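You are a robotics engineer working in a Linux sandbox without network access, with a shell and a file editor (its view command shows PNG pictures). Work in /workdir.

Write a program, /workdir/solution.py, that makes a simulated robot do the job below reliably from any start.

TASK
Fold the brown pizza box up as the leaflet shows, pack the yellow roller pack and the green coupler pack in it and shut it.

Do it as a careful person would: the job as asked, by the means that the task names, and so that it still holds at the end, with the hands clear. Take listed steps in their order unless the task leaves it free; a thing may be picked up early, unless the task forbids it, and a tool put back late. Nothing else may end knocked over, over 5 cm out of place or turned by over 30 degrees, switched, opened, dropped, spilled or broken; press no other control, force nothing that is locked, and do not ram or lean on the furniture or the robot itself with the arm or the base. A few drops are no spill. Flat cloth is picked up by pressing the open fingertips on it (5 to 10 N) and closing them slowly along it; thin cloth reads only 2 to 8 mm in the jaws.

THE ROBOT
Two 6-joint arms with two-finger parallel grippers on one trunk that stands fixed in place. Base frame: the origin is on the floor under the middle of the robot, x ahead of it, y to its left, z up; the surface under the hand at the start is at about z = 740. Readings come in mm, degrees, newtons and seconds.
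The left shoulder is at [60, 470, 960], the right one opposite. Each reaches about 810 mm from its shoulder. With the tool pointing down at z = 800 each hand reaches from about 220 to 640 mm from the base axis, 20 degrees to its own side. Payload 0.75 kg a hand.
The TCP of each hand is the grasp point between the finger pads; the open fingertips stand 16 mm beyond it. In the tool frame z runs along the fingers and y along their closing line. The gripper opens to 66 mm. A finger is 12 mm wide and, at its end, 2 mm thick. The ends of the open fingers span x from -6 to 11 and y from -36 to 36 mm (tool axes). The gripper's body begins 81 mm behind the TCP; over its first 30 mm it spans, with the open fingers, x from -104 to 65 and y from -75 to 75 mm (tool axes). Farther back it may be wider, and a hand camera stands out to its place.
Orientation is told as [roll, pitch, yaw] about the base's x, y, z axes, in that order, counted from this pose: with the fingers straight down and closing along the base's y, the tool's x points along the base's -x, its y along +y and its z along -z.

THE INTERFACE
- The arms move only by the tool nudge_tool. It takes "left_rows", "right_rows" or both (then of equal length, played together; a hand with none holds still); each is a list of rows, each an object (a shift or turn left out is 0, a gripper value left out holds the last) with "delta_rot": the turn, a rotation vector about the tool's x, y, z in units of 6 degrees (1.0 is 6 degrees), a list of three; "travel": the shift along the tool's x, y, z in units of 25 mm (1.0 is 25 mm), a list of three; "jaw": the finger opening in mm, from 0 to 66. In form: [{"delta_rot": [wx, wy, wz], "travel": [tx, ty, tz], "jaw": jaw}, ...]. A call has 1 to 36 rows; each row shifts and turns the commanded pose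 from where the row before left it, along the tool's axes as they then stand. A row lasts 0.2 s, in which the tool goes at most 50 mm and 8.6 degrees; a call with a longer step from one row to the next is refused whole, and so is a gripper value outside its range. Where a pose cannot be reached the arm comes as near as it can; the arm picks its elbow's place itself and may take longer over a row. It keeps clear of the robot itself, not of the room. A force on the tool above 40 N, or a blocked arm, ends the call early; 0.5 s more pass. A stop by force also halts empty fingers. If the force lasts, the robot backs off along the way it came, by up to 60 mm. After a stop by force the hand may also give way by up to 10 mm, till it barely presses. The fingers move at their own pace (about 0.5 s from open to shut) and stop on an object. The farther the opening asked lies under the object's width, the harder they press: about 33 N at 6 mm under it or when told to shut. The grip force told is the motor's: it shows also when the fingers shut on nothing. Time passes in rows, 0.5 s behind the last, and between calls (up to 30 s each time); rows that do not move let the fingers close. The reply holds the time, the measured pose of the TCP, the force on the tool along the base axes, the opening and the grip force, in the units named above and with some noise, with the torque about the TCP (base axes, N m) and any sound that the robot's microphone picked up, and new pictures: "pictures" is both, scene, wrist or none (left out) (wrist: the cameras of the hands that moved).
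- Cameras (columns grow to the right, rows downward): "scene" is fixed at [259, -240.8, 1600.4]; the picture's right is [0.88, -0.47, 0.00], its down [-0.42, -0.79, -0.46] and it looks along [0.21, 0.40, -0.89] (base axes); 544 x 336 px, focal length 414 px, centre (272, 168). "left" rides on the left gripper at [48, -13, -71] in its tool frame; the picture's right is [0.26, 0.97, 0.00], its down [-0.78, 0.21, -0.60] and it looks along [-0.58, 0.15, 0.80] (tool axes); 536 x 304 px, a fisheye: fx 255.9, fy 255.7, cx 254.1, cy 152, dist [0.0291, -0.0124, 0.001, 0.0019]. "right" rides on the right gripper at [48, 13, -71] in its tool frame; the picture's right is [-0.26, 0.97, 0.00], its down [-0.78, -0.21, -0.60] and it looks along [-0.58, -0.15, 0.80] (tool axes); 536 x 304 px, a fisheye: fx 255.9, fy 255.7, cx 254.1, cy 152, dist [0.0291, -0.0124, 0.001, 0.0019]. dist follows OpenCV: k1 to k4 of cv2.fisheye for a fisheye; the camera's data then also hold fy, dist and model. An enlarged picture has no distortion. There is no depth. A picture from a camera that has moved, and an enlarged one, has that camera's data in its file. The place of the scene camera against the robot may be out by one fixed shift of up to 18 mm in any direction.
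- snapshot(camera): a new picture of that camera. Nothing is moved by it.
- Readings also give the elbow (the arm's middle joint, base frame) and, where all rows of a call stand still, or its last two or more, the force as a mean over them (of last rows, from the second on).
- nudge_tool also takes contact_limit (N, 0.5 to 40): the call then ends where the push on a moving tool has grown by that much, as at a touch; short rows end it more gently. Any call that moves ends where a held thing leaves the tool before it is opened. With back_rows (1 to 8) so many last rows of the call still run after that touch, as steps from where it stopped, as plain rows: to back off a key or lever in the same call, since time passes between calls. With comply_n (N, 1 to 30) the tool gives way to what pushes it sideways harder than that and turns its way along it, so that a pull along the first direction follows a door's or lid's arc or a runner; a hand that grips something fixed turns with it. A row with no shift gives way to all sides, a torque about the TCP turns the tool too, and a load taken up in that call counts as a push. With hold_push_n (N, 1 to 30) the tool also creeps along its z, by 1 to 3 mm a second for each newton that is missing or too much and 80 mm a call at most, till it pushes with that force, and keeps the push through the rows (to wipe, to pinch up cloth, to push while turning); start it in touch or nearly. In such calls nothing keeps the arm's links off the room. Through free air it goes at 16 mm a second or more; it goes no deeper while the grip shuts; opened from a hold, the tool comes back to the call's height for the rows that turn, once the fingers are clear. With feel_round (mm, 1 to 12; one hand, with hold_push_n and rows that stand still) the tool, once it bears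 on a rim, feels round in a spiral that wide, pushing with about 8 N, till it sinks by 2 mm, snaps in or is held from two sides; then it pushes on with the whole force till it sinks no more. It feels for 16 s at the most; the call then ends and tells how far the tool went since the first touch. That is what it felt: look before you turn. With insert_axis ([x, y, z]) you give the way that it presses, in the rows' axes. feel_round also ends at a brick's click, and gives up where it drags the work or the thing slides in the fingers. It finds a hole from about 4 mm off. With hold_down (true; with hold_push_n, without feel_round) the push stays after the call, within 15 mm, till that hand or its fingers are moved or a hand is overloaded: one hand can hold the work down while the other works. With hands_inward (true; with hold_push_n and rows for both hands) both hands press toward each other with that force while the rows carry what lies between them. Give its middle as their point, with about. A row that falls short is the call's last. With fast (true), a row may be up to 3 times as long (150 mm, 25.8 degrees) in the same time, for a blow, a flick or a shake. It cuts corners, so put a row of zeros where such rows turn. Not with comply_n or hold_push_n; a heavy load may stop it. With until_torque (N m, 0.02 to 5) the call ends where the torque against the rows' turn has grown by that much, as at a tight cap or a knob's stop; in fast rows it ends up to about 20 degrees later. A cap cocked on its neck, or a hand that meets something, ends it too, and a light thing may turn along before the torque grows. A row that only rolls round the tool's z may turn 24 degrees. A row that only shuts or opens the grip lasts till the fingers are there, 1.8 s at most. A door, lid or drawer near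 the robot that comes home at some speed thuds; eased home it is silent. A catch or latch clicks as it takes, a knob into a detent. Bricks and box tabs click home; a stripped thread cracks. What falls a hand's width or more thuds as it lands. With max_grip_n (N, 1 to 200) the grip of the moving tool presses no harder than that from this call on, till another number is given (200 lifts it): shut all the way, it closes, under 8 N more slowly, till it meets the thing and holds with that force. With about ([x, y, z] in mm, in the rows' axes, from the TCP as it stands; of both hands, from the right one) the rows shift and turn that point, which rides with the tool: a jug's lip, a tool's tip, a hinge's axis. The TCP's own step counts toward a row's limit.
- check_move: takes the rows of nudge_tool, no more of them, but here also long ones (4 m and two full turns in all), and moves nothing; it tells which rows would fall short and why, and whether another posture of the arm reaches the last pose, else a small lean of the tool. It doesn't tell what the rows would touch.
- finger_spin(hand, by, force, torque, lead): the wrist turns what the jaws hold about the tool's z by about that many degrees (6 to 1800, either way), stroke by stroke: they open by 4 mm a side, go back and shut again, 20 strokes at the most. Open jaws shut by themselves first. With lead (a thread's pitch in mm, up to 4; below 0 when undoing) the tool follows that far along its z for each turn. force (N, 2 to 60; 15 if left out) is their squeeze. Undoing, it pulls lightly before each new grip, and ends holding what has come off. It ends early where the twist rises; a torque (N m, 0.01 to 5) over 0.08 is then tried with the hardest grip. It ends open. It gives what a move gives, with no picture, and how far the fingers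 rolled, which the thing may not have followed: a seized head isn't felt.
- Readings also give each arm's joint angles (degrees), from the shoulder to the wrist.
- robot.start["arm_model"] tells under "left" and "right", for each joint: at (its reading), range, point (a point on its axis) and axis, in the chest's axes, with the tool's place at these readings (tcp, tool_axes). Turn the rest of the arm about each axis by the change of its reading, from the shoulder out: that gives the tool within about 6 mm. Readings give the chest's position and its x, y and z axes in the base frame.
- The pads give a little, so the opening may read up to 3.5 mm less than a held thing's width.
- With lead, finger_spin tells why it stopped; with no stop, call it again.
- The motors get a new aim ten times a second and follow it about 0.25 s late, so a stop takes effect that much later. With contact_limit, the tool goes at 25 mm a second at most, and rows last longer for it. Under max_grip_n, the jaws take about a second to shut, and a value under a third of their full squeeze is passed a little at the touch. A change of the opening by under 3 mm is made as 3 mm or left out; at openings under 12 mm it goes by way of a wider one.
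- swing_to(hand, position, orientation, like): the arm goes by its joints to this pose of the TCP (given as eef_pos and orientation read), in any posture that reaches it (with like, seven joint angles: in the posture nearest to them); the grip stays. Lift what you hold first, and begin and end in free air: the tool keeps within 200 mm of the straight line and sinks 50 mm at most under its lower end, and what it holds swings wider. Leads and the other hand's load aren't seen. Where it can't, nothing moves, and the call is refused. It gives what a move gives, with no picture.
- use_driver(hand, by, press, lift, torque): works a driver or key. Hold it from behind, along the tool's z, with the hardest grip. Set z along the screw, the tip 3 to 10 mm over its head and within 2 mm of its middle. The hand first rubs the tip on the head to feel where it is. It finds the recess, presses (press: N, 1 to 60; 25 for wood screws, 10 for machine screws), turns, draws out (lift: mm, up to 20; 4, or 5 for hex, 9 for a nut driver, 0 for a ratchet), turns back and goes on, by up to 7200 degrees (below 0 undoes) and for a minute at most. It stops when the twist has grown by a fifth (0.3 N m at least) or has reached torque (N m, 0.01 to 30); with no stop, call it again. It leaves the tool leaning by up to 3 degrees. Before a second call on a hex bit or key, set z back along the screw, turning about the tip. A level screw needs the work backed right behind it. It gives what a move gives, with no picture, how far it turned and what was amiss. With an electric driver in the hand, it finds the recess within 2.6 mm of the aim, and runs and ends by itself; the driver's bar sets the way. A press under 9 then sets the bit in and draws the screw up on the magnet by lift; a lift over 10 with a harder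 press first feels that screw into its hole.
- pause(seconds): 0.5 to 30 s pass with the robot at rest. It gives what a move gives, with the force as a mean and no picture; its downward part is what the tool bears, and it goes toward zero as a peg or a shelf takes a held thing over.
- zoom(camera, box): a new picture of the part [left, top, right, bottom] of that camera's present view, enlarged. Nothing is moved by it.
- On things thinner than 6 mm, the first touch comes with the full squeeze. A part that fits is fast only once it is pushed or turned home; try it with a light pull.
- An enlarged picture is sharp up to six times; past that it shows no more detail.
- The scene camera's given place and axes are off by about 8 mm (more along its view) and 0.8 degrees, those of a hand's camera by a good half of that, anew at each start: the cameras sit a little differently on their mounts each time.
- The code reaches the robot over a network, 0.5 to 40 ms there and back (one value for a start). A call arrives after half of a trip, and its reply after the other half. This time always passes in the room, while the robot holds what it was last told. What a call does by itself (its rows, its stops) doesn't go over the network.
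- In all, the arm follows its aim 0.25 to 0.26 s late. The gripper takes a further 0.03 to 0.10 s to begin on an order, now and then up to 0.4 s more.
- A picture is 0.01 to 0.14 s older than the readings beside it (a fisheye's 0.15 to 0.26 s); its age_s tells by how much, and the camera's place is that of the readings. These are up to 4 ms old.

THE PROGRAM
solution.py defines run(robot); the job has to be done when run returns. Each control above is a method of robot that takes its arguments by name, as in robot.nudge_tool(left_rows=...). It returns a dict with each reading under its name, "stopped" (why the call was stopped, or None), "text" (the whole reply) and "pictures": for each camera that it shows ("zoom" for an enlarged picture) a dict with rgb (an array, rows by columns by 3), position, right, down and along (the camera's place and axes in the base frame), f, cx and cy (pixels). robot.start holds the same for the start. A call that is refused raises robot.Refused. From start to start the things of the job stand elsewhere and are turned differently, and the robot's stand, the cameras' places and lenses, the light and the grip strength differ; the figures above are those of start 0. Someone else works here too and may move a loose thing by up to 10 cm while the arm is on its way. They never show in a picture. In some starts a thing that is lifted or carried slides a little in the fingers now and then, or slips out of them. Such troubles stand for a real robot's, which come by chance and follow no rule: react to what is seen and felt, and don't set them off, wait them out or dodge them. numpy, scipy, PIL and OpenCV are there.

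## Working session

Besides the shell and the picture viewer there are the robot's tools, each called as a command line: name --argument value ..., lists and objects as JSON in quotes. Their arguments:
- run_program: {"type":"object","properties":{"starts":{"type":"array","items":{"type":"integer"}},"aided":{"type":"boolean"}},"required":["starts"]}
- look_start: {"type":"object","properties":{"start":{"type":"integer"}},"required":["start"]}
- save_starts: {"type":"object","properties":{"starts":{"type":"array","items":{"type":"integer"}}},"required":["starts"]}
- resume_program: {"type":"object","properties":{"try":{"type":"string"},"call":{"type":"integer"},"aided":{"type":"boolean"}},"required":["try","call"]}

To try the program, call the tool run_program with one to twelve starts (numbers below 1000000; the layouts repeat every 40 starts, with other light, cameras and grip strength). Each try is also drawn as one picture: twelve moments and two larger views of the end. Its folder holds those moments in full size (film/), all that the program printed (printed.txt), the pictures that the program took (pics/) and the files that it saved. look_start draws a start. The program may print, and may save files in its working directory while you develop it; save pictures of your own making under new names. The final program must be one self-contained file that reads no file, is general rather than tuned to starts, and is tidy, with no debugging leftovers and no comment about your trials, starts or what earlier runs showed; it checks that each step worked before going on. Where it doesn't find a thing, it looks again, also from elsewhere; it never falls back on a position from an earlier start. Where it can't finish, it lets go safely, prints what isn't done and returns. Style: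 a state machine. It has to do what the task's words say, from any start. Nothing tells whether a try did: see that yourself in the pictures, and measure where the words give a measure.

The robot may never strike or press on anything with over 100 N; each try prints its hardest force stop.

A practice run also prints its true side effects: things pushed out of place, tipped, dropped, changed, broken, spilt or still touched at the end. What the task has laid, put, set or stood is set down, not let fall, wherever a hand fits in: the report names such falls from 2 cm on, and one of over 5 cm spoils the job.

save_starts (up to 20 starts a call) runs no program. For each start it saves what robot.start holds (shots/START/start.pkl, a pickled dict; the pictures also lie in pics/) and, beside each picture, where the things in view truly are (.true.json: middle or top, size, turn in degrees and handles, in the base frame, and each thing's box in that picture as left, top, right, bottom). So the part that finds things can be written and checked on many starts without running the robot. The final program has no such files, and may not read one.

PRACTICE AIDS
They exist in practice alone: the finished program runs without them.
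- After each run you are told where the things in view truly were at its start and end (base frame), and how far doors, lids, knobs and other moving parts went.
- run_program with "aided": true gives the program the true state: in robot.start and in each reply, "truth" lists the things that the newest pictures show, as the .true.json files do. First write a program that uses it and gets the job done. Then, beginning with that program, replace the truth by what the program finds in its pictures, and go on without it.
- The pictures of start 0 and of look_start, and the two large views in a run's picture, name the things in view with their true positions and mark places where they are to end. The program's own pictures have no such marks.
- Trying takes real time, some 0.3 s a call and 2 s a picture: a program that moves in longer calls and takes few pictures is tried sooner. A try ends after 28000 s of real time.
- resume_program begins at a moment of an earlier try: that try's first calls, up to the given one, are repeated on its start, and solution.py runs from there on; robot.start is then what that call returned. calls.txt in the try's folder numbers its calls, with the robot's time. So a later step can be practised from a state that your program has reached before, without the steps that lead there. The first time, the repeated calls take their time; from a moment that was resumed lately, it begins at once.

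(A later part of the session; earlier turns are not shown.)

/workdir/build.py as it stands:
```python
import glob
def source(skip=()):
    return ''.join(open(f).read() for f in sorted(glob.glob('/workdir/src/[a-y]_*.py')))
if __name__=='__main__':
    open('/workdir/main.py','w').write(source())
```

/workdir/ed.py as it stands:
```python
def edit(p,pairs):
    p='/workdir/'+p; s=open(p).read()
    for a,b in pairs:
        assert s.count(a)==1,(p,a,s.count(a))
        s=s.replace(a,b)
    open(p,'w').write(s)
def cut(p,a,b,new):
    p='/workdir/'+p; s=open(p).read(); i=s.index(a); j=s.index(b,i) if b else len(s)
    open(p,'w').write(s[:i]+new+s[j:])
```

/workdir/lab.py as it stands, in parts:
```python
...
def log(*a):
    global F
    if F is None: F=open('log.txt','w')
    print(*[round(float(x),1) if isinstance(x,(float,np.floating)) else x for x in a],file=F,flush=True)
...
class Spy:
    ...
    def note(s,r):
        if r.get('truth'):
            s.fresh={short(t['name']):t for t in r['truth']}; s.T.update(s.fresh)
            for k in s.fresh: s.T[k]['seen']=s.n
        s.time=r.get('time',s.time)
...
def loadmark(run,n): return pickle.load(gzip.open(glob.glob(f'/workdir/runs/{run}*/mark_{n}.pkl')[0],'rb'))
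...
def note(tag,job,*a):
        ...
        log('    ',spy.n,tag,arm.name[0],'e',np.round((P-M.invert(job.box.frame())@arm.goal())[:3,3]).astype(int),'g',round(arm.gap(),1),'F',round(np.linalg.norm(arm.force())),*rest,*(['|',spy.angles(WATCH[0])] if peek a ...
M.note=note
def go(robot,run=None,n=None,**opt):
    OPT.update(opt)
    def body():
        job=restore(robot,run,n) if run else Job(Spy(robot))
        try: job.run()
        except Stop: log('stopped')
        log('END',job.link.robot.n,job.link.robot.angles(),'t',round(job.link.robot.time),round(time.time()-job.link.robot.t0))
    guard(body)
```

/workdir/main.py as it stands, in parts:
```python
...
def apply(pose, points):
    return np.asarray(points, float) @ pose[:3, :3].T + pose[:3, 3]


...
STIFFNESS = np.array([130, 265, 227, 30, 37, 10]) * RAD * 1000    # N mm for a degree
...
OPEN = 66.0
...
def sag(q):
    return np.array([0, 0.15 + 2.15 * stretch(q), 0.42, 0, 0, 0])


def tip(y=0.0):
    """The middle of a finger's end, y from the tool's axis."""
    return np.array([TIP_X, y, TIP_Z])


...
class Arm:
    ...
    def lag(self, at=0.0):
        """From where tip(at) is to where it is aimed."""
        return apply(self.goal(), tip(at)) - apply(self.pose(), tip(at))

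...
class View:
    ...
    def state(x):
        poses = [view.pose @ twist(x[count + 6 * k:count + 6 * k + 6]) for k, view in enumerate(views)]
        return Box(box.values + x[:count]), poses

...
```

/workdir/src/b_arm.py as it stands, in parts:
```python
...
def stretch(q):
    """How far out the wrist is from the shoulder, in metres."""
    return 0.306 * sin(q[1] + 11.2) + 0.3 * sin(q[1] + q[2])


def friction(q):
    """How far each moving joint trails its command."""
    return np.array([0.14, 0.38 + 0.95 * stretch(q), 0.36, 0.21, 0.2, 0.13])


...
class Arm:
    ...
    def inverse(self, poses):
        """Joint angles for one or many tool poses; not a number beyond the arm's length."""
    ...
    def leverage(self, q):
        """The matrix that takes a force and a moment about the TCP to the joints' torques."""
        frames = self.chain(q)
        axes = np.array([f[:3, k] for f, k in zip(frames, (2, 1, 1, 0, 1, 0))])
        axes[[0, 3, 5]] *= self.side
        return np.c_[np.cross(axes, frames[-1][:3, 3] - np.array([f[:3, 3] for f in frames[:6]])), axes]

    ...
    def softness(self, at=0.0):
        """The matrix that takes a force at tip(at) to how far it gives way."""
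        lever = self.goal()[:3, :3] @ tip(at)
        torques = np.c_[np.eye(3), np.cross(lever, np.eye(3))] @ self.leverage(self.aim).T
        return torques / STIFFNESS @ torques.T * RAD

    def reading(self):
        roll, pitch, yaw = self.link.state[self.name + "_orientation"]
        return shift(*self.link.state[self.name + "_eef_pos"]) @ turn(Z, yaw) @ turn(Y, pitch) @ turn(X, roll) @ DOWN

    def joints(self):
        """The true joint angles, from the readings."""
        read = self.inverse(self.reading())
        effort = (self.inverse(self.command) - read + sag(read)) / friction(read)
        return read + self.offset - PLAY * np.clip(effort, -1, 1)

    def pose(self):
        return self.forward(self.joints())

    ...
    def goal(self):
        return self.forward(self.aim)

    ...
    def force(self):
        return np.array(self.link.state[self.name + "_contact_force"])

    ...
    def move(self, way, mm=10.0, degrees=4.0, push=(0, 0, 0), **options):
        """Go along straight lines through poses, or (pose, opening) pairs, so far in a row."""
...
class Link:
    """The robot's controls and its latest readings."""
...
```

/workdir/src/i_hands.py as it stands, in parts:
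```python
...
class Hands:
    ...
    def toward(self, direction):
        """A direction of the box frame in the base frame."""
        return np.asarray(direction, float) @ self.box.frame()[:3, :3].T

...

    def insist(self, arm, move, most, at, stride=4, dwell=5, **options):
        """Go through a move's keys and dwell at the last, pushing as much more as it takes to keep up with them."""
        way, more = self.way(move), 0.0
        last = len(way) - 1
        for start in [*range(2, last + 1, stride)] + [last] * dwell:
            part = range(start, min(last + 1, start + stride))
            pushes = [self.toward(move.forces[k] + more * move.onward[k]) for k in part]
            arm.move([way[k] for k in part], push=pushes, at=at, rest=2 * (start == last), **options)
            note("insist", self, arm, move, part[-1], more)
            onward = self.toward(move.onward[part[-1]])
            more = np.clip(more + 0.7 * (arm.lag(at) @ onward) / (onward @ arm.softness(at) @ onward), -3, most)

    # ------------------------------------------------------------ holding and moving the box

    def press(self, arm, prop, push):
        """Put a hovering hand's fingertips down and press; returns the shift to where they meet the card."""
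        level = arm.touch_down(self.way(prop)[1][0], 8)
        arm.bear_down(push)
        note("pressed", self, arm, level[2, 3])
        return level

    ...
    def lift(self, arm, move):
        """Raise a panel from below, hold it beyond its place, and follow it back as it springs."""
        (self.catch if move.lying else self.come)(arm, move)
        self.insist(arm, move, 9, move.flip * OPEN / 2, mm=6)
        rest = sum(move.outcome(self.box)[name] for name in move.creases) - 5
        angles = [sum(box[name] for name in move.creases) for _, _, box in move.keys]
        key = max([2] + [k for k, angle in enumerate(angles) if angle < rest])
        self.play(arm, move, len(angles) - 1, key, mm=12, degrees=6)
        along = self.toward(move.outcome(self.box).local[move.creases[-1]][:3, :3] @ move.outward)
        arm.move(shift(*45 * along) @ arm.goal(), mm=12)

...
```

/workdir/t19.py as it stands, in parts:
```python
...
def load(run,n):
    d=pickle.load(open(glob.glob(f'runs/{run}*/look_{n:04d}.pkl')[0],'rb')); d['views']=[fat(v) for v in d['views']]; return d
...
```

```bash
cd /workdir; cut -c1-330 runs/076_start1/log.txt | tail -16
```

```text
  152 look [402.8 107.   35.7] err [ 0.2 -2.8 -0.7] fit 315 
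     156 down r e [-1 -1  0] g 65.9 F 19 2.8 held [ 0.   0.4 -0.2] -0.0 
          F [-7.2 -3.7 17.6] cmd-read+sag [-0.03, 1.9, 0.17, -0.27, -0.84, 1.17] fric [0.14, 0.88, 0.36, 0.21, 0.2, 0.13] drag [ 0.   1.  -0.  -0.9 -1.   1. ] aim-j [0.14, -0.07, 0.13, -0.2, -0.44, 1.22] trim [-0.18, 0.1, -0.31, 0.18, 0.1, -0.19] load [ 0.  0. -6.]
     158 rock r e [ 5 -1  0] g 66.2 F 13 held [2.5 3.3 0.1] 0.1 
          F [-11.2  -1.7   6. ] cmd-read+sag [-1.9, 0.17, -0.78, 1.38, -1.4, 1.06] fric [0.14, 0.84, 0.36, 0.21, 0.2, 0.13] drag [-1.   0.   1.   1.  -0.8 -1. ] aim-j [-0.37, 0.12, -0.29, 1.04, 2.36, 1.36] trim [-0.18, 0.1, -0.31, 0.18, 0.1, -0.19] load [11.  0. -4.]
     161 up r e [-1 -2 -9] g 65.9 F 14 held [2.7 3.5 0.1] 0.1 true [4.5 2.2] 0.7 
          F [-10.8  -1.6  -7.9] cmd-read+sag [-1.32, -1.65, -1.43, 0.54, -0.77, 0.22] fric [0.14, 0.86, 0.36, 0.21, 0.2, 0.13] drag [-0.  -1.   0.7 -1.   1.   1. ] aim-j [-0.19, -0.48, -0.77, 0.44, 1.85, 0.31] trim [-0.18, 0.1, -0.31, 0.18, 0.1, -0.19] load [9. 0. 0.] | NW=6
     163 insist r e [ -6  -2 -20] g 60.1 F 20 [36] 0.0 held [3.9 4.4 0.2] 0.1 true [7.  2.9] 1.2 
          F [ 12.    3.9 -15.2] cmd-read+sag [-0.89, -3.02, -0.6, 0.56, -0.98, 0.66] fric [0.14, 0.87, 0.36, 0.21, 0.2, 0.13] drag [-0.1 -1.   1.  -1.  -1.   1. ] aim-j [-0.18, -1.88, -0.32, 0.37, 0.8, 0.58] trim [-0.18, 0.1, -0.31, 0.18, 0.1, -0.19] load [5.1 0.  1.4] | NW=11
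     165 insist r e [-11  -3 -29] g 43.6 F 17 [60] 5.3 held [8.6 6.4 0.1] 0.7 true [16.2  5.1] 2.6 
          F [-13.6  -5.5  -9. ] cmd-read+sag [-1.26, -1.95, -2.34, 0.82, -1.02, 1.47] fric [0.14, 0.87, 0.36, 0.21, 0.2, 0.13] drag [-0.9  1.  -1.  -1.   1.   1. ] aim-j [-0.23, -2.45, -0.98, 0.32, 0.93, 1.21] trim [-0.18, 0.1, -0.31, 0.18, 0.1, -0.19] load [8.7 0.  3.7] | NW=16
     167 insist r e [11 -1  4] g 29.9 F 17 [84] 9.0 held [10.6  8.1  0.4] 2.2 true [24.1  7.1] 4.4 
          F [-17.   -2.7  -0.7] cmd-read+sag [-1.08, 0.59, -1.42, -0.06, 0.28, 0.44] fric [0.14, 0.88, 0.36, 0.21, 0.2, 0.13] drag [-0.9  1.  -1.  -1.   1.   1. ] aim-j [0.11, 0.33, -0.15, -0.26, 3.0, 0.38] trim [-0.18, 0.1, -0.31, 0.18, 0.1, -0.19] load [13.1 -0.   1.3] | NW=74
cut
stopped
END 167 FW=89 FFE=-38 FBE=-38 NW=74 t 284 90
```

```bash
cd /workdir; python3 - <<'E'
from ed import *
cut('src/i_hands.py',"    def insist(","    # ------------------------------------------------------------ holding",'''    def insist(self, arm, move, most, at, stride=4, dwell=5, waits=0, **options):
        """Go through a move's keys and dwell at the last, pushing as much more as it takes to keep up with them.

        Where the fingertip falls far behind on the way, the keys wait for it, so many times at the most.
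        """
        def push(key):
            return self.toward(move.forces[key] + more * move.onward[key])

        def adapt(key):
            onward = self.toward(move.onward[key])
            return np.clip(more + 0.7 * (arm.lag(at) @ onward) / (onward @ arm.softness(at) @ onward), -3, most)

        way, more = self.way(move), 0.0
        last, ends = len(way) - 1, np.array([apply(pose, tip(at)) for pose, _ in way])
        for start in [*range(2, last + 1, stride)] + [last] * dwell:
            part = range(start, min(last + 1, start + stride))
            arm.move([way[k] for k in part], push=[push(k) for k in part], at=at, rest=2 * (start == last), **options)
            note("insist", self, arm, move, part[-1], more)
            while waits and part[-1] < last and arm.lag(at) @ self.toward(move.onward[start]) > 10:
                reached = 2 + np.linalg.norm(ends[2:] - apply(arm.pose(), tip(at)), axis=1).argmin()
                more, waits = adapt(reached), waits - 1
                arm.drag = np.tanh((arm.aim - arm.joints()) / 0.3)
                arm.move([arm.goal()] * 2, push=push(reached), at=at, rest=1)
                note("wait", self, arm, move, reached, more)
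            more = adapt(part[-1])

''')
edit('src/i_hands.py',[("self.insist(arm, move, 9, move.flip * OPEN / 2, mm=6)","self.insist(arm, move, 12, move.flip * OPEN / 2, waits=4, mm=6)")])
edit('lab.py',[
("M.note=note","""M.note=note
REC=[]; _send=M.Link.send
def send(s,targets,**o):
    before={a:a.inverse(a.reading()) for a in targets[0]}
    _send(s,targets,**o)
    for a in targets[0]: REC.append((s.robot.n,a.side,a.inverse(a.command),a.inverse(a.reading()),before[a],a.drag.copy(),a.load.copy(),a.aim.copy(),a.trim.copy(),np.r_[a.force(),np.array(s.state[a.name+'_moment'])*1000],len(targets),a.jaw))
M.Link.send=send"""),
("        log('END',","        pickle.dump(REC,open('rec.pkl','wb'))\n        log('END',"),
])
E
cat > solution.py <<'E'
import sys; sys.path.insert(0,'/workdir')
from lab import *
def run(robot): go(robot,verbose=True,override=False,stop=lambda job,name: max(job.tries.values())>3 or name=='fold_ear')
E
python3 -c "import lab"
```

```text
(no output)
```

run_program --starts '[1,14,3,8,10,21]' --aided true

```text
start 1: the program ran to its end; ended at 411 s after 234 calls; force stops 0; side effects: none; picture: runs/077_start1/film.png
truly, at the start (base frame, mm): brown pizza box middle [364.0, 103.0, 741.0], turned 28.0 degrees; yellow roller pack middle [415.0, -206.0, 757.0], turned 90.0 degrees; brown pizza box inside top [363.0, 104.0, 743.0], turned 28.0 degrees; green coupler pack middle [305.0, -206.0, 757.0], turned 90.0 degrees; brown pizza box back wall middle [313.0, 198.0, 741.0], turned to -0.0 degrees (shut 90.0, open 0.0); brown pizza box right back ear middle [418.0, 253.0, 741.0], turned to 0.0 degrees (shut 90.0, open 0.0); brown pizza box right side middle [468.0, 158.0, 741.0], turned to -0.0 degrees (shut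 90.0, open 0.0); brown pizza box lid middle [265.0, 289.0, 741.0], turned to -0.0 degrees (shut 90.0, open 0.0); brown pizza box right lid wing middle [358.0, 343.0, 741.0], turned to 0.0 degrees (shut 90.0, open 0.0); brown pizza box left back ear middle [209.0, 142.0, 741.0], turned to 0.0 degrees (shut 90.0, open 0.0); brown pizza box front wall middle [415.0, 7.0, 741.0], turned to -0.0 degrees (shut 90.0, open 0.0); brown pizza box left side middle [259.0, 47.0, 741.0], turned to 0.0 degrees (shut 90.0, open 0.0); brown pizza box right front ear middle [518.0, 63.0, 741.0], turned to -0.0 degrees (shut 90.0, open 0.0); brown pizza box wall top middle [429.0, -19.0, 741.0], turned to -0.0 degrees (shut 90.0, open 0.0); small plywood board middle [360.0, -206.0, 744.0], turned 90.0 degrees; brown pizza box left lid wing middle [168.0, 242.0, 741.0], turned to 0.0 degrees (shut 90.0, open 0.0)
truly, at the end (base frame, mm): brown pizza box middle [402.0, 112.0, 742.0], turned 37.0 degrees; yellow roller pack middle [415.0, -206.0, 757.0], turned 90.0 degrees; brown pizza box inside top [401.0, 113.0, 743.0], turned 37.0 degrees; green coupler pack middle [305.0, -206.0, 757.0], turned 90.0 degrees; small plywood board middle [360.0, -206.0, 744.0], turned 90.0 degrees; cross coupler middle [545.0, -385.0, 753.0], turned -45.0 degrees; brown pizza box left front ear middle [386.0, -34.0, 767.0], turned to -15.4 degrees (shut 90.0, open 0.0); teal gear motor middle [545.0, -486.0, 758.0], turned -90.0 degrees; nylon spacer middle [640.0, -380.0, 758.0], turned -90.0 degrees; brown pizza box lid flap middle [215.0, 359.0, 742.0], turned to 0.0 degrees (shut 90.0, open 0.0); brown pizza box inner wall middle [503.0, -22.0, 742.0], turned to 0.0 degrees (shut 90.0, open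 0.0); nylon spacer middle [640.0, -410.0, 758.0], turned -90.0 degrees; brown pizza box right lid wing middle [358.0, 348.0, 742.0], turned to 0.0 degrees (shut 90.0, open 0.0); brown pizza box wall top middle [485.0, 1.0, 742.0], turned to 0.0 degrees (shut 90.0, open 0.0); brass thumb nut middle [640.0, -440.0, 754.0], turned -90.0 degrees; pin rack middle [640.0, -425.0, 747.0], turned -90.0 degrees
truly, parts that move: brown pizza box back wall turns from 90 (shut) to 0 (open) degrees: -0 at the start, -0.3 to 0.1 on the way, -0 at the end; brown pizza box right back ear turns from 90 (shut) to 0 (open) degrees: 0 at the start, -72.9 to 0 on the way, -37 at the end; brown pizza box right side turns from 90 (shut) to 0 (open) degrees: -0 at the start, -0 to 159.4 on the way, 88.7 at the end; brown pizza box lid turns from 90 (shut) to 0 (open) degrees: -0 at the start, -0.1 to 0.1 on the way, 0 at the end; brown pizza box right lid wing turns from 90 (shut) to 0 (open) degrees: 0 at the start, 0 to 0 on the way, 0 at the end; brown pizza box left back ear turns from 90 (shut) to 0 (open) degrees: 0 at the start, -34.7 to 0.1 on the way, -15.3 at the end; brown pizza box front wall turns from 90 (shut) to 0 (open) degrees: -0 at the start, -0 to 0.1 on the way, 0 at the end; brown pizza box left side turns from 90 (shut) to 0 (open) degrees: 0 at the start, 0 to 148.5 on the way, 86.3 at the end

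start 14: the program ran to its end; ended at 380 s after 227 calls; force stops 0; side effects: none; picture: runs/077_start14/film.png
truly, at the start (base frame, mm): brown pizza box middle [393.0, 133.0, 741.0], turned 35.0 degrees; yellow roller pack middle [335.0, -184.0, 757.0], turned -66.0 degrees; brown pizza box inside top [392.0, 134.0, 743.0], turned 35.0 degrees; green coupler pack middle [436.0, -138.0, 757.0], turned -66.0 degrees; small plywood board middle [385.0, -161.0, 744.0], turned -66.0 degrees; brown pizza box left front ear middle [359.0, -23.0, 741.0], turned to -0.0 degrees (shut 90.0, open 0.0); brown pizza box back wall middle [331.0, 221.0, 741.0], turned to -0.0 degrees (shut 90.0, open 0.0); brown pizza box left side middle [297.0, 65.0, 741.0], turned to 0.0 degrees (shut 90.0, open 0.0); brown pizza box left back ear middle [235.0, 153.0, 741.0], turned to 0.0 degrees (shut 90.0, open 0.0); brown pizza box inner wall middle [490.0, -4.0, 741.0], turned to -0.0 degrees (shut 90.0, open 0.0); brown pizza box wall top middle [473.0, 20.0, 741.0], turned to -0.0 degrees (shut 90.0, open 0.0); brown pizza box front wall middle [455.0, 44.0, 741.0], turned to -0.0 degrees (shut 90.0, open 0.0); brown pizza box lid middle [272.0, 306.0, 741.0], turned to -0.0 degrees (shut 90.0, open 0.0); brown pizza box right side middle [490.0, 201.0, 741.0], turned to -0.0 degrees (shut 90.0, open 0.0); brown pizza box left lid wing middle [182.0, 247.0, 741.0], turned to 0.0 degrees (shut 90.0, open 0.0); brown pizza box right back ear middle [428.0, 289.0, 741.0], turned to 0.0 degrees (shut 90.0, open 0.0)
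truly, at the end (base frame, mm): brown pizza box middle [389.0, 147.0, 741.0], turned 28.0 degrees; yellow roller pack middle [335.0, -184.0, 757.0], turned -66.0 degrees; brown pizza box inside top [388.0, 148.0, 743.0], turned 28.0 degrees; green coupler pack middle [436.0, -138.0, 757.0], turned -66.0 degrees; brown pizza box lid flap middle [245.0, 421.0, 741.0], turned to 0.0 degrees (shut 90.0, open 0.0); brown pizza box right lid wing middle [385.0, 387.0, 742.0], turned to 0.0 degrees (shut 90.0, open 0.0); small plywood board middle [385.0, -161.0, 744.0], turned -66.0 degrees; brown pizza box lid middle [291.0, 334.0, 742.0], turned to -0.0 degrees (shut 90.0, open 0.0); cross coupler middle [545.0, -335.0, 753.0], turned -45.0 degrees; teal gear motor middle [545.0, -436.0, 758.0], turned -90.0 degrees; brown pizza box left lid wing middle [194.0, 287.0, 742.0], turned to 0.0 degrees (shut 90.0, open 0.0); brown pizza box right back ear middle [435.0, 289.0, 767.0], turned to -26.0 degrees (shut 90.0, open 0.0); nylon spacer middle [640.0, -330.0, 758.0], turned -90.0 degrees; brown pizza box left front ear middle [347.0, 5.0, 768.0], turned to -20.3 degrees (shut 90.0, open 0.0); nylon spacer middle [640.0, -360.0, 758.0], turned -90.0 degrees
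truly, parts that move: brown pizza box left front ear turns from 90 (shut) to 0 (open) degrees: -0 at the start, -44.4 to 0.3 on the way, -20.3 at the end; brown pizza box back wall turns from 90 (shut) to 0 (open) degrees: -0 at the start, -0.5 to 0.1 on the way, 0 at the end; brown pizza box left side turns from 90 (shut) to 0 (open) degrees: 0 at the start, 0 to 150.9 on the way, 87.6 at the end; brown pizza box left back ear turns from 90 (shut) to 0 (open) degrees: 0 at the start, -44.4 to 0.2 on the way, -20.3 at the end; brown pizza box inner wall turns from 90 (shut) to 0 (open) degrees: -0 at the start, -0 to -0 on the way, -0 at the end; brown pizza box wall top turns from 90 (shut) to 0 (open) degrees: -0 at the start, -0 to -0 on the way, 0 at the end; brown pizza box front wall turns from 90 (shut) to 0 (open) degrees: -0 at the start, -0 to 0.3 on the way, 0 at the end; brown pizza box lid turns from 90 (shut) to 0 (open) degrees: -0 at the start, -0 to 0.1 on the way, -0 at the end

start 3: the program ran to its end; ended at 287 s after 166 calls; force stops 0; side effects: none; picture: runs/077_start3/film.png
truly, at the start (base frame, mm): brown pizza box middle [411.0, 91.0, 741.0], turned 18.0 degrees; yellow roller pack middle [291.0, -223.0, 757.0], turned -97.0 degrees; brown pizza box inside top [411.0, 92.0, 743.0], turned 18.0 degrees; green coupler pack middle [400.0, -237.0, 757.0], turned -97.0 degrees; small plywood board middle [345.0, -230.0, 744.0], turned -97.0 degrees; brown pizza box left side middle [298.0, 55.0, 741.0], turned to 0.0 degrees (shut 90.0, open 0.0); cross coupler middle [545.0, -385.0, 753.0], turned -45.0 degrees; brown pizza box left back ear middle [266.0, 157.0, 741.0], turned to 0.0 degrees (shut 90.0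, open 0.0); brown pizza box back wall middle [378.0, 194.0, 741.0], turned to -0.0 degrees (shut 90.0, open 0.0); brown pizza box left front ear middle [331.0, -48.0, 741.0], turned to -0.0 degrees (shut 90.0, open 0.0); brown pizza box front wall middle [444.0, -12.0, 741.0], turned to -0.0 degrees (shut 90.0, open 0.0); brown pizza box wall top middle [453.0, -41.0, 741.0], turned to -0.0 degrees (shut 90.0, open 0.0); nylon spacer middle [640.0, -380.0, 758.0], turned -90.0 degrees; brown pizza box inner wall middle [462.0, -69.0, 741.0], turned to -0.0 degrees (shut 90.0, open 0.0); brown pizza box right side middle [524.0, 127.0, 741.0], turned to 0.0 degrees (shut 90.0, open 0.0); brown pizza box left lid wing middle [243.0, 262.0, 741.0], turned to 0.0 degrees (shut 90.0, open 0.0)
truly, at the end (base frame, mm): brown pizza box middle [405.0, 92.0, 742.0], turned 21.0 degrees; yellow roller pack middle [291.0, -223.0, 757.0], turned -97.0 degrees; brown pizza box inside top [404.0, 93.0, 743.0], turned 21.0 degrees; green coupler pack middle [400.0, -237.0, 757.0], turned -97.0 degrees; small plywood board middle [345.0, -230.0, 744.0], turned -97.0 degrees; brown pizza box left front ear middle [345.0, -44.0, 768.0], turned to -25.9 degrees (shut 90.0, open 0.0); cross coupler middle [545.0, -385.0, 753.0], turned -45.0 degrees; brown pizza box inner wall middle [465.0, -65.0, 742.0], turned to 0.0 degrees (shut 90.0, open 0.0); brown pizza box lid flap middle [294.0, 381.0, 742.0], turned to 0.0 degrees (shut 90.0, open 0.0); brown pizza box wall top middle [455.0, -37.0, 742.0], turned to 0.0 degrees (shut 90.0, open 0.0); teal gear motor middle [545.0, -486.0, 758.0], turned -90.0 degrees; brown pizza box front wall middle [444.0, -9.0, 742.0], turned to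 0.0 degrees (shut 90.0, open 0.0); nylon spacer middle [640.0, -380.0, 758.0], turned -90.0 degrees; nylon spacer middle [640.0, -410.0, 758.0], turned -90.0 degrees; brown pizza box left side middle [319.0, 59.0, 768.0], turned to 88.4 degrees (shut 90.0, open 0.0); pin rack middle [640.0, -425.0, 747.0], turned -90.0 degrees
truly, parts that move: brown pizza box left side turns from 90 (shut) to 0 (open) degrees: 0 at the start, 0 to 153.9 on the way, 88.4 at the end; brown pizza box left back ear turns from 90 (shut) to 0 (open) degrees: 0 at the start, -55.1 to 0 on the way, -25.9 at the end; brown pizza box back wall turns from 90 (shut) to 0 (open) degrees: -0 at the start, -0 to -0 on the way, -0 at the end; brown pizza box left front ear turns from 90 (shut) to 0 (open) degrees: -0 at the start, -55.2 to -0 on the way, -25.9 at the end; brown pizza box front wall turns from 90 (shut) to 0 (open) degrees: -0 at the start, -0 to -0 on the way, 0 at the end; brown pizza box wall top turns from 90 (shut) to 0 (open) degrees: -0 at the start, -0 to -0 on the way, 0 at the end; brown pizza box inner wall turns from 90 (shut) to 0 (open) degrees: -0 at the start, -0 to -0 on the way, 0 at the end; brown pizza box right side turns from 90 (shut) to 0 (open) degrees: 0 at the start, 0 to 156.1 on the way, 88.1 at the end

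start 8: the program ran to its end; ended at 313 s after 183 calls; force stops 0; side effects: none; picture: runs/077_start8/film.png
truly, at the start (base frame, mm): brown pizza box middle [350.0, 140.0, 741.0], turned 10.0 degrees; yellow roller pack middle [349.0, -165.0, 757.0], turned -82.0 degrees; brown pizza box inside top [350.0, 141.0, 743.0], turned 10.0 degrees; green coupler pack middle [458.0, -150.0, 757.0], turned -82.0 degrees; brown pizza box right side middle [467.0, 159.0, 741.0], turned to 0.0 degrees (shut 90.0, open 0.0); brown pizza box front wall middle [368.0, 33.0, 741.0], turned to -0.0 degrees (shut 90.0, open 0.0); brown pizza box back wall middle [332.0, 246.0, 741.0], turned to -0.0 degrees (shut 90.0, open 0.0); brown pizza box right front ear middle [485.0, 53.0, 741.0], turned to -0.0 degrees (shut 90.0, open 0.0); brown pizza box right back ear middle [449.0, 265.0, 741.0], turned to 0.0 degrees (shut 90.0, open 0.0); brown pizza box wall top middle [373.0, 3.0, 741.0], turned to -0.0 degrees (shut 90.0, open 0.0); brown pizza box left side middle [234.0, 120.0, 741.0], turned to -0.0 degrees (shut 90.0, open 0.0); brown pizza box inner wall middle [378.0, -26.0, 741.0], turned to -0.0 degrees (shut 90.0, open 0.0); brown pizza box left front ear middle [252.0, 14.0, 741.0], turned to -0.0 degrees (shut 90.0, open 0.0); brown pizza box left back ear middle [216.0, 226.0, 741.0], turned to 0.0 degrees (shut 90.0, open 0.0); small plywood board middle [403.0, -158.0, 744.0], turned -82.0 degrees; brown pizza box lid middle [315.0, 348.0, 741.0], turned to 0.0 degrees (shut 90.0, open 0.0)
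truly, at the end (base frame, mm): brown pizza box middle [395.0, 128.0, 741.0], turned 27.0 degrees; yellow roller pack middle [349.0, -165.0, 757.0], turned -82.0 degrees; brown pizza box inside top [394.0, 129.0, 743.0], turned 27.0 degrees; green coupler pack middle [458.0, -150.0, 757.0], turned -82.0 degrees; small plywood board middle [403.0, -158.0, 744.0], turned -82.0 degrees; brown pizza box lid flap middle [252.0, 402.0, 741.0], turned to 0.0 degrees (shut 90.0, open 0.0); cross coupler middle [545.0, -335.0, 753.0], turned -45.0 degrees; brown pizza box left front ear middle [355.0, -14.0, 767.0], turned to -14.9 degrees (shut 90.0, open 0.0); teal gear motor middle [545.0, -436.0, 758.0], turned -90.0 degrees; brown pizza box right lid wing middle [391.0, 368.0, 742.0], turned to 0.0 degrees (shut 90.0, open 0.0); brown pizza box lid middle [297.0, 315.0, 742.0], turned to -0.0 degrees (shut 90.0, open 0.0); brown pizza box inner wall middle [472.0, -21.0, 742.0], turned to 0.0 degrees (shut 90.0, open 0.0); nylon spacer middle [640.0, -330.0, 758.0], turned -90.0 degrees; nylon spacer middle [640.0, -360.0, 758.0], turned -90.0 degrees; brown pizza box wall top middle [459.0, 5.0, 742.0], turned to 0.0 degrees (shut 90.0, open 0.0); brass thumb nut middle [640.0, -390.0, 754.0], turned -90.0 degrees
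truly, parts that move: brown pizza box right side turns from 90 (shut) to 0 (open) degrees: 0 at the start, 0 to 158.9 on the way, 85.7 at the end; brown pizza box front wall turns from 90 (shut) to 0 (open) degrees: -0 at the start, -0 to -0 on the way, 0 at the end; brown pizza box back wall turns from 90 (shut) to 0 (open) degrees: -0 at the start, -0.1 to -0 on the way, 0 at the end; brown pizza box right front ear turns from 90 (shut) to 0 (open) degrees: -0 at the start, -70.3 to -0 on the way, -33.2 at the end; brown pizza box right back ear turns from 90 (shut) to 0 (open) degrees: 0 at the start, -70.3 to 0 on the way, -33.1 at the end; brown pizza box wall top turns from 90 (shut) to 0 (open) degrees: -0 at the start, -0 to -0 on the way, 0 at the end; brown pizza box left side turns from 90 (shut) to 0 (open) degrees: -0 at the start, -0 to 148.9 on the way, 85.8 at the end; brown pizza box inner wall turns from 90 (shut) to 0 (open) degrees: -0 at the start, -0 to -0 on the way, 0 at the end

start 10: the program ran to its end; ended at 374 s after 209 calls; force stops 0; side effects: none; picture: runs/077_start10/film.png
truly, at the start (base frame, mm): brown pizza box middle [393.0, 93.0, 742.0], turned -14.0 degrees; yellow roller pack middle [382.0, -277.0, 757.0], turned -85.0 degrees; brown pizza box inside top [393.0, 95.0, 743.0], turned -14.0 degrees; green coupler pack middle [491.0, -267.0, 757.0], turned -85.0 degrees; small plywood board middle [436.0, -272.0, 744.0], turned -85.0 degrees; brown pizza box left side middle [278.0, 121.0, 742.0], turned to 0.0 degrees (shut 90.0, open 0.0); brown pizza box front wall middle [367.0, -12.0, 742.0], turned to -0.0 degrees (shut 90.0, open 0.0); brown pizza box left front ear middle [252.0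, 17.0, 742.0], turned to 0.0 degrees (shut 90.0, open 0.0); brown pizza box back wall middle [419.0, 198.0, 742.0], turned to 0.1 degrees (shut 90.0, open 0.0); brown pizza box wall top middle [359.0, -41.0, 742.0], turned to 0.0 degrees (shut 90.0, open 0.0); brown pizza box left back ear middle [304.0, 226.0, 742.0], turned to -0.0 degrees (shut 90.0, open 0.0); brown pizza box inner wall middle [352.0, -70.0, 742.0], turned to 0.0 degrees (shut 90.0, open 0.0); brown pizza box right side middle [507.0, 64.0, 742.0], turned to -0.0 degrees (shut 90.0, open 0.0); brown pizza box right front ear middle [481.0, -40.0, 742.0], turned to -0.0 degrees (shut 90.0, open 0.0); cross coupler middle [545.0, -435.0, 753.0], turned -45.0 degrees; brown pizza box right back ear middle [533.0, 169.0, 742.0], turned to -0.0 degrees (shut 90.0, open 0.0)
truly, at the end (base frame, mm): brown pizza box middle [404.0, 126.0, 742.0], turned 27.0 degrees; yellow roller pack middle [382.0, -277.0, 757.0], turned -85.0 degrees; brown pizza box inside top [403.0, 127.0, 743.0], turned 27.0 degrees; green coupler pack middle [491.0, -267.0, 757.0], turned -85.0 degrees; small plywood board middle [436.0, -272.0, 744.0], turned -85.0 degrees; brown pizza box right back ear middle [457.0, 266.0, 768.0], turned to -38.2 degrees (shut 90.0, open 0.0); brown pizza box left back ear middle [265.0, 175.0, 767.0], turned to -16.6 degrees (shut 90.0, open 0.0); brown pizza box back wall middle [355.0, 222.0, 742.0], turned to 0.0 degrees (shut 90.0, open 0.0); brown pizza box lid middle [309.0, 315.0, 742.0], turned to -0.0 degrees (shut 90.0, open 0.0); brown pizza box right side middle [486.0, 167.0, 768.0], turned to 88.5 degrees (shut 90.0, open 0.0); brown pizza box right lid wing middle [404.0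, 366.0, 742.0], turned to 0.2 degrees (shut 90.0, open 0.0); cross coupler middle [545.0, -435.0, 753.0], turned -45.0 degrees; brown pizza box left side middle [320.0, 84.0, 768.0], turned to 86.1 degrees (shut 90.0, open 0.0); brown pizza box left front ear middle [360.0, -15.0, 767.0], turned to -16.7 degrees (shut 90.0, open 0.0); brown pizza box left lid wing middle [211.0, 269.0, 742.0], turned to 0.3 degrees (shut 90.0, open 0.0); brown pizza box lid flap middle [265.0, 403.0, 741.0], turned to 0.0 degrees (shut 90.0, open 0.0)
truly, parts that move: brown pizza box left side turns from 90 (shut) to 0 (open) degrees: 0 at the start, 0 to 149.6 on the way, 86.1 at the end; brown pizza box front wall turns from 90 (shut) to 0 (open) degrees: -0 at the start, -0 to 0.1 on the way, 0 at the end; brown pizza box left front ear turns from 90 (shut) to 0 (open) degrees: 0 at the start, -38.9 to 0.1 on the way, -16.7 at the end; brown pizza box back wall turns from 90 (shut) to 0 (open) degrees: 0.1 at the start, -0.2 to 0.2 on the way, 0 at the end; brown pizza box wall top turns from 90 (shut) to 0 (open) degrees: 0 at the start, 0 to 0 on the way, -0 at the end; brown pizza box left back ear turns from 90 (shut) to 0 (open) degrees: -0 at the start, -38.9 to 0.2 on the way, -16.6 at the end; brown pizza box inner wall turns from 90 (shut) to 0 (open) degrees: 0 at the start, 0 to 0 on the way, -0 at the end; brown pizza box right side turns from 90 (shut) to 0 (open) degrees: -0 at the start, -0 to 159.7 on the way, 88.5 at the end

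start 21: the program ran to its end; ended at 320 s after 184 calls; force stops 0; side effects: none; picture: runs/077_start21/film.png
truly, at the start (base frame, mm): brown pizza box middle [371.0, 132.0, 741.0], turned 8.0 degrees; yellow roller pack middle [429.0, -164.0, 757.0], turned 92.0 degrees; brown pizza box inside top [371.0, 133.0, 743.0], turned 8.0 degrees; green coupler pack middle [319.0, -167.0, 757.0], turned 92.0 degrees; small plywood board middle [374.0, -165.0, 744.0], turned 92.0 degrees; brown pizza box left side middle [254.0, 116.0, 741.0], turned to 0.0 degrees (shut 90.0, open 0.0); brown pizza box back wall middle [356.0, 239.0, 741.0], turned to -0.0 degrees (shut 90.0, open 0.0); brown pizza box left back ear middle [240.0, 222.0, 741.0], turned to 0.0 degrees (shut 90.0, open 0.0); brown pizza box front wall middle [386.0, 24.0, 741.0], turned to -0.0 degrees (shut 90.0, open 0.0); brown pizza box left front ear middle [269.0, 9.0, 741.0], turned to -0.0 degrees (shut 90.0, open 0.0); brown pizza box wall top middle [390.0, -5.0, 741.0], turned to -0.0 degrees (shut 90.0, open 0.0); brown pizza box inner wall middle [394.0, -34.0, 741.0], turned to -0.0 degrees (shut 90.0, open 0.0); brown pizza box right side middle [488.0, 148.0, 741.0], turned to 0.0 degrees (shut 90.0, open 0.0); brown pizza box right back ear middle [473.0, 254.0, 741.0], turned to 0.0 degrees (shut 90.0, open 0.0); brown pizza box right front ear middle [503.0, 41.0, 741.0], turned to -0.0 degrees (shut 90.0, open 0.0); brown pizza box lid middle [342.0, 341.0, 741.0], turned to 0.0 degrees (shut 90.0, open 0.0)
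truly, at the end (base frame, mm): brown pizza box middle [390.0, 112.0, 742.0], turned 37.0 degrees; yellow roller pack middle [429.0, -164.0, 757.0], turned 92.0 degrees; brown pizza box inside top [389.0, 113.0, 743.0], turned 37.0 degrees; green coupler pack middle [319.0, -167.0, 757.0], turned 92.0 degrees; brown pizza box lid flap middle [203.0, 358.0, 741.0], turned to 0.0 degrees (shut 90.0, open 0.0); brown pizza box right lid wing middle [346.0, 348.0, 742.0], turned to 0.0 degrees (shut 90.0, open 0.0); teal gear motor middle [545.0, -436.0, 758.0], turned -90.0 degrees; brown pizza box lid middle [262.0, 280.0, 741.0], turned to -0.0 degrees (shut 90.0, open 0.0); cross coupler middle [545.0, -335.0, 753.0], turned -45.0 degrees; small plywood board middle [374.0, -165.0, 744.0], turned 92.0 degrees
truly, parts that move: brown pizza box left side turns from 90 (shut) to 0 (open) degrees: 0 at the start, 0 to 151 on the way, 86.6 at the end; brown pizza box back wall turns from 90 (shut) to 0 (open) degrees: -0 at the start, -0 to 0.3 on the way, -0 at the end; brown pizza box left back ear turns from 90 (shut) to 0 (open) degrees: 0 at the start, -44.3 to 0.3 on the way, -19.4 at the end; brown pizza box front wall turns from 90 (shut) to 0 (open) degrees: -0 at the start, -0 to 0.1 on the way, 0 at the end; brown pizza box left front ear turns from 90 (shut) to 0 (open) degrees: -0 at the start, -44.3 to 0.1 on the way, -19.4 at the end; brown pizza box wall top turns from 90 (shut) to 0 (open) degrees: -0 at the start, -0 to -0 on the way, 0 at the end; brown pizza box inner wall turns from 90 (shut) to 0 (open) degrees: -0 at the start, -0 to -0 on the way, -0 at the end; brown pizza box right side turns from 90 (shut) to 0 (open) degrees: 0 at the start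, 0 to 159.4 on the way, 88.3 at the end
```

```bash
cd /workdir; for s in 1 14 3 8 10 21; do echo "## $s"; grep -E "^==|rock| up |wait|look.*\||TROUBLE|!" runs/077_start$s/log.txt | sed -E 's/ g [0-9.]+ F [0-9]+//; s/ err \[[^]]*\] fit [0-9]+//; s/±[0-9.]+//g; s/\|.*//' | cut -c1-110; done
```

```text
## 1
== 0 prepare t 0 0
== 75 raise_wall FW NW t 111 134
     91 rock l e [2 8 1] held [ 0.1 -0.3 -0.1] -1.2
     93 up l e [-1 10 -5] held [ 0.1 -0.2 -0.1] -1.3
  121 look [358.9 100.4  29.8] FW=89 FFE=-39 FBE=-38 
== 121 raise_wall NW t 208 248
     150 rock r e [4 1 0] held [1.8 3.4 0.4] 0.2
     152 up r e [-1  0 -9] held [2.1 3.6 0.5] 0.3
     154 wait r e [ -3  -2 -20] [18] 7.2 held [5.4 4.9 0.3] 0.4
     155 wait r e [  1  -2 -19] [18] 12.0 held [7.7 6.2 0.3] 1.1
     156 wait r e [  2  -2 -18] [18] 12.0 held [8.  6.4 0.3] 1.2
     157 wait r e [  2  -2 -17] [18] 12.0 held [8.1 6.6 0.3] 1.2
  181 look [411.7 119.2  39.7] NW=33 NFE=0 NBE=-0 
== 181 raise_wall NW t 320 386
  234 look [403.7 109.9  36.6] NW=86 NFE=-15 NBE=-15 
== 234 fold_ear FFE FBE NFE NBE t 410 482
## 14
== 0 prepare t 0 0
== 75 raise_wall FW NW t 119 145
     92 rock l e [0 6 0] held [-0.1  0.7  0.1] -0.9
     94 up l e [-1  7 -7] held [-0.1  0.9  0.1] -0.9
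  120 look [387.5 133.1  39. ] FW=86 FFE=-25 FBE=-27 
== 120 raise_wall NW t 201 244
     137 rock r e [ 19 -16   4] held [-0.4  0.6  0.2] -0.1
     139 up r e [ 17 -12   7] held [-0.5  1.  -0. ] -0.2
  165 look [385.5 133.8  39.1] NW=-0 NFE=0 NBE=1 
== 165 raise_wall NW t 277 342
     197 rock r e [ 1  2 -3] held [1.2 3.1 0.2] 0.5
     199 up r e [-1  1 -9] held [1.4 3.1 0.2] 0.3
     201 wait r e [17  4 15] [17] 3.4 held [3.1 4.7 0.3] -0.1
  227 look [392.1 148.4  27.7] NW=87 NFE=-20 NBE=-20 
== 227 fold_ear FFE FBE NFE NBE t 378 454
## 3
== 0 prepare t 0 0
== 76 raise_wall FW NW t 126 150
     93 rock r e [-2  7 -2] held [-0.5  6.6 -0.2] -2.0
     95 up r e [-1  6 -5] held [-0.5  6.9 -0.1] -2.2
  120 look [417.2  96.7  18.4] NW=86 NFE=-26 NBE=-25 
== 120 raise_wall FW t 214 247
     137 rock l e [-5  6  0] held [-2.   1.5  0.1] -0.1
     139 up l e [-3  9 -5] held [-2.4  1.8 -0. ] -0.1
  166 look [409.9  94.6  21.3] FW=87 FFE=-31 FBE=-30 
== 166 fold_ear FFE FBE NFE NBE t 286 352
## 8
== 0 prepare t 0 0
== 75 raise_wall FW NW t 118 141
     93 rock l e [-2 10  1] held [-0.2  0.3 -0.2] -1.1
     95 up l e [-1 12 -4] held [-0.4  0.3 -0.2] -1.1
  122 look [339.5 141.1  14.8] FW=86 FFE=-35 FBE=-34 
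== 122 raise_wall NW t 208 246
     155 rock r e [ 1  2 -2] held [1.8 3.2 0.1] 0.3
     157 up r e [-1  1 -9] held [1.8 3.5 0.1] 0.4
  183 look [394.4 129.9  27.9] NW=85 NFE=-14 NBE=-14 
== 183 fold_ear FFE FBE NFE NBE t 311 369
## 10
== 0 prepare t 0 0
== 75 raise_wall FW NW t 110 140
     123 rock l e [-2  8  2] held [-3.3 -0.9 -0. ] -0.3
     125 up l e [-3  9 -2] held [-3.6 -1.5 -0. ] -0.3
  149 look [351.1 169.4  -7.7] FW=89 FFE=-39 FBE=-39 
== 149 raise_wall NW t 259 324
     183 rock r e [ 0  2 -2] held [-1.3  3.3 -0.1] -0.2
     185 up r e [-1  1 -9] held [-1.4  3.7  0.1] -0.1
  209 look [406.2 130.7  27.4] NW=84 NFE=-17 NBE=-17 
== 209 fold_ear FFE FBE NFE NBE t 374 448
## 21
== 0 prepare t 0 0
== 76 raise_wall FW NW t 123 143
     93 rock l e [-3 10  0] held [-1.5 -0.6 -0.2] -0.5
     95 up l e [-2 14 -6] held [-1.6 -0.7 -0.2] -0.9
  123 look [368.8 136.2  12. ] FW=88 FFE=-37 FBE=-37 
== 123 raise_wall NW t 210 239
     155 rock r e [2 1 1] held [1.9 0.5 0. ] 0.1
     157 up r e [-1  0 -9] held [2.2 0.7 0.1] 0.1
  184 look [396.1 112.2  37. ] NW=86 NFE=-20 NBE=-19 
== 184 fold_ear FFE FBE NFE NBE t 318 379
```

```bash
cd /workdir; cat > t26.py <<'E'
from lab import *
np.set_printoptions(precision=2)
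job=loadmark('077_start1',75)['job']
for s in (1,14,3,8,10,21):
    R=pickle.load(open(f'runs/077_start{s}/rec.pkl','rb'))
    for arm in job.arms:
        rs=[r for r in R if r[1]==arm.side]
        q=np.array([r[3] for r in rs]); d=np.array([r[2]-r[3] for r in rs]); drag=np.array([r[5] for r in rs]); load=np.array([r[6] for r in rs])
        tau=np.array([-arm.leverage(r[3])@r[9] for r in rs]); st=np.array([stretch(x) for x in q])
        free=(abs(load).sum(1)<1e-6)&(np.array([r[11] for r in rs])>30)
        out=[]
        for j in (0,1,2,3,4):
            A=np.c_[d[:,j],np.ones(len(d)),st] if j==1 else np.c_[d[:,j],np.ones(len(d))]
            c=np.linalg.lstsq(A,tau[:,j],rcond=None)[0]; res=tau[:,j]-A@c
            m=free&(abs(drag[:,j])>.95)
            sg=np.array([sag(x)[j] for x in q]); fr=np.array([friction(x)[j] for x in q])
            up=np.median(((d[:,j]+sg)/fr)[m&(drag[:,j]<0)]); dn=np.median(((d[:,j]+sg)/fr)[m&(drag[:,j]>0)])
            out.append(f"K{c[0]/STIFFNESS[j]:.2f} r{res.std()/STIFFNESS[j]:.2f} f{up:.1f}/{dn:.1f}"+(f" sag{c[1]/c[0]:.2f}+{c[2]/c[0]:.2f}" if j==1 else f" sag{c[1]/c[0]:.2f}" if j==2 else ''))
        print(s,arm.name[0],' | '.join(out))
E
python3 t26.py
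```

```text
1 l K0.59 r0.17 f-1.3/0.0 | K0.89 r0.38 f-0.7/1.1 sag1.17+-0.24 | K1.12 r0.29 f-1.3/0.8 sag0.45 | K2.30 r0.59 f-0.7/1.5 | K2.78 r1.64 f-0.9/1.9
1 r K0.49 r0.36 f-0.9/0.4 | K0.71 r0.66 f-0.9/1.1 sag2.38+-2.08 | K1.06 r0.38 f-1.3/1.3 sag0.41 | K2.11 r0.73 f-1.0/1.7 | K1.82 r3.27 f-0.8/0.4
14 l K0.56 r0.19 f-0.7/0.9 | K0.83 r0.41 f-0.6/1.1 sag1.62+-1.24 | K1.11 r0.35 f-1.4/1.3 sag0.48 | K0.60 r0.44 f-1.4/1.8 | K1.64 r2.06 f-1.4/0.7
14 r K0.57 r0.38 f-1.1/0.3 | K0.79 r0.66 f-0.8/0.9 sag1.49+-0.71 | K1.02 r0.53 f-1.7/0.4 sag0.59 | K1.74 r0.71 f-1.3/1.2 | K1.58 r3.14 f-0.4/1.8
3 l K0.62 r0.25 f-0.9/0.3 | K0.90 r0.48 f-0.2/1.1 sag0.25+1.72 | K1.16 r0.29 f-1.7/1.2 sag0.41 | K2.29 r0.87 f-1.3/1.2 | K2.72 r2.17 f-1.5/0.7
3 r K0.54 r0.33 f-1.7/0.8 | K0.84 r0.57 f-0.9/1.0 sag1.37+-0.07 | K1.25 r0.40 f-1.4/1.5 sag0.43 | K1.99 r0.64 f-1.1/1.6 | K3.03 r2.76 f-1.6/0.5
8 l K0.58 r0.19 f-1.3/1.2 | K0.83 r0.43 f-0.6/1.1 sag1.34+-0.67 | K1.19 r0.28 f-0.6/0.8 sag0.42 | K1.06 r0.56 f-2.1/0.6 | K2.29 r2.06 f-1.2/0.1
8 r K0.53 r0.29 f-0.6/-0.7 | K0.89 r0.59 f-0.9/0.9 sag1.46+-0.62 | K1.06 r0.42 f-0.7/1.1 sag0.47 | K2.05 r0.56 f-0.6/1.5 | K2.08 r2.67 f-1.3/1.2
10 l K0.63 r0.23 f-0.6/1.8 | K0.80 r0.47 f-0.7/1.2 sag1.19+-0.25 | K1.08 r0.40 f-1.5/0.7 sag0.57 | K1.43 r0.68 f-1.9/1.5 | K2.49 r2.12 f-0.9/1.2
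10 r K0.60 r0.29 f-0.5/1.2 | K0.89 r0.67 f-0.9/1.2 sag1.10+0.14 | K1.35 r0.67 f-0.6/1.5 sag0.45 | K1.14 r0.59 f-0.8/1.8 | K2.99 r2.94 f-0.9/-0.9
21 l K0.58 r0.16 f-0.6/0.3 | K0.84 r0.41 f-0.7/1.1 sag0.93+0.38 | K1.01 r0.33 f-1.5/1.1 sag0.47 | K1.61 r0.60 f-1.0/1.2 | K2.91 r1.86 f-1.3/1.4
21 r K0.61 r0.32 f-0.0/0.5 | K0.90 r0.62 f-0.5/1.0 sag0.60+0.86 | K1.32 r0.58 f-1.3/1.0 sag0.53 | K1.66 r0.62 f-1.0/1.7 | K3.20 r2.96 f-1.3/1.5
```

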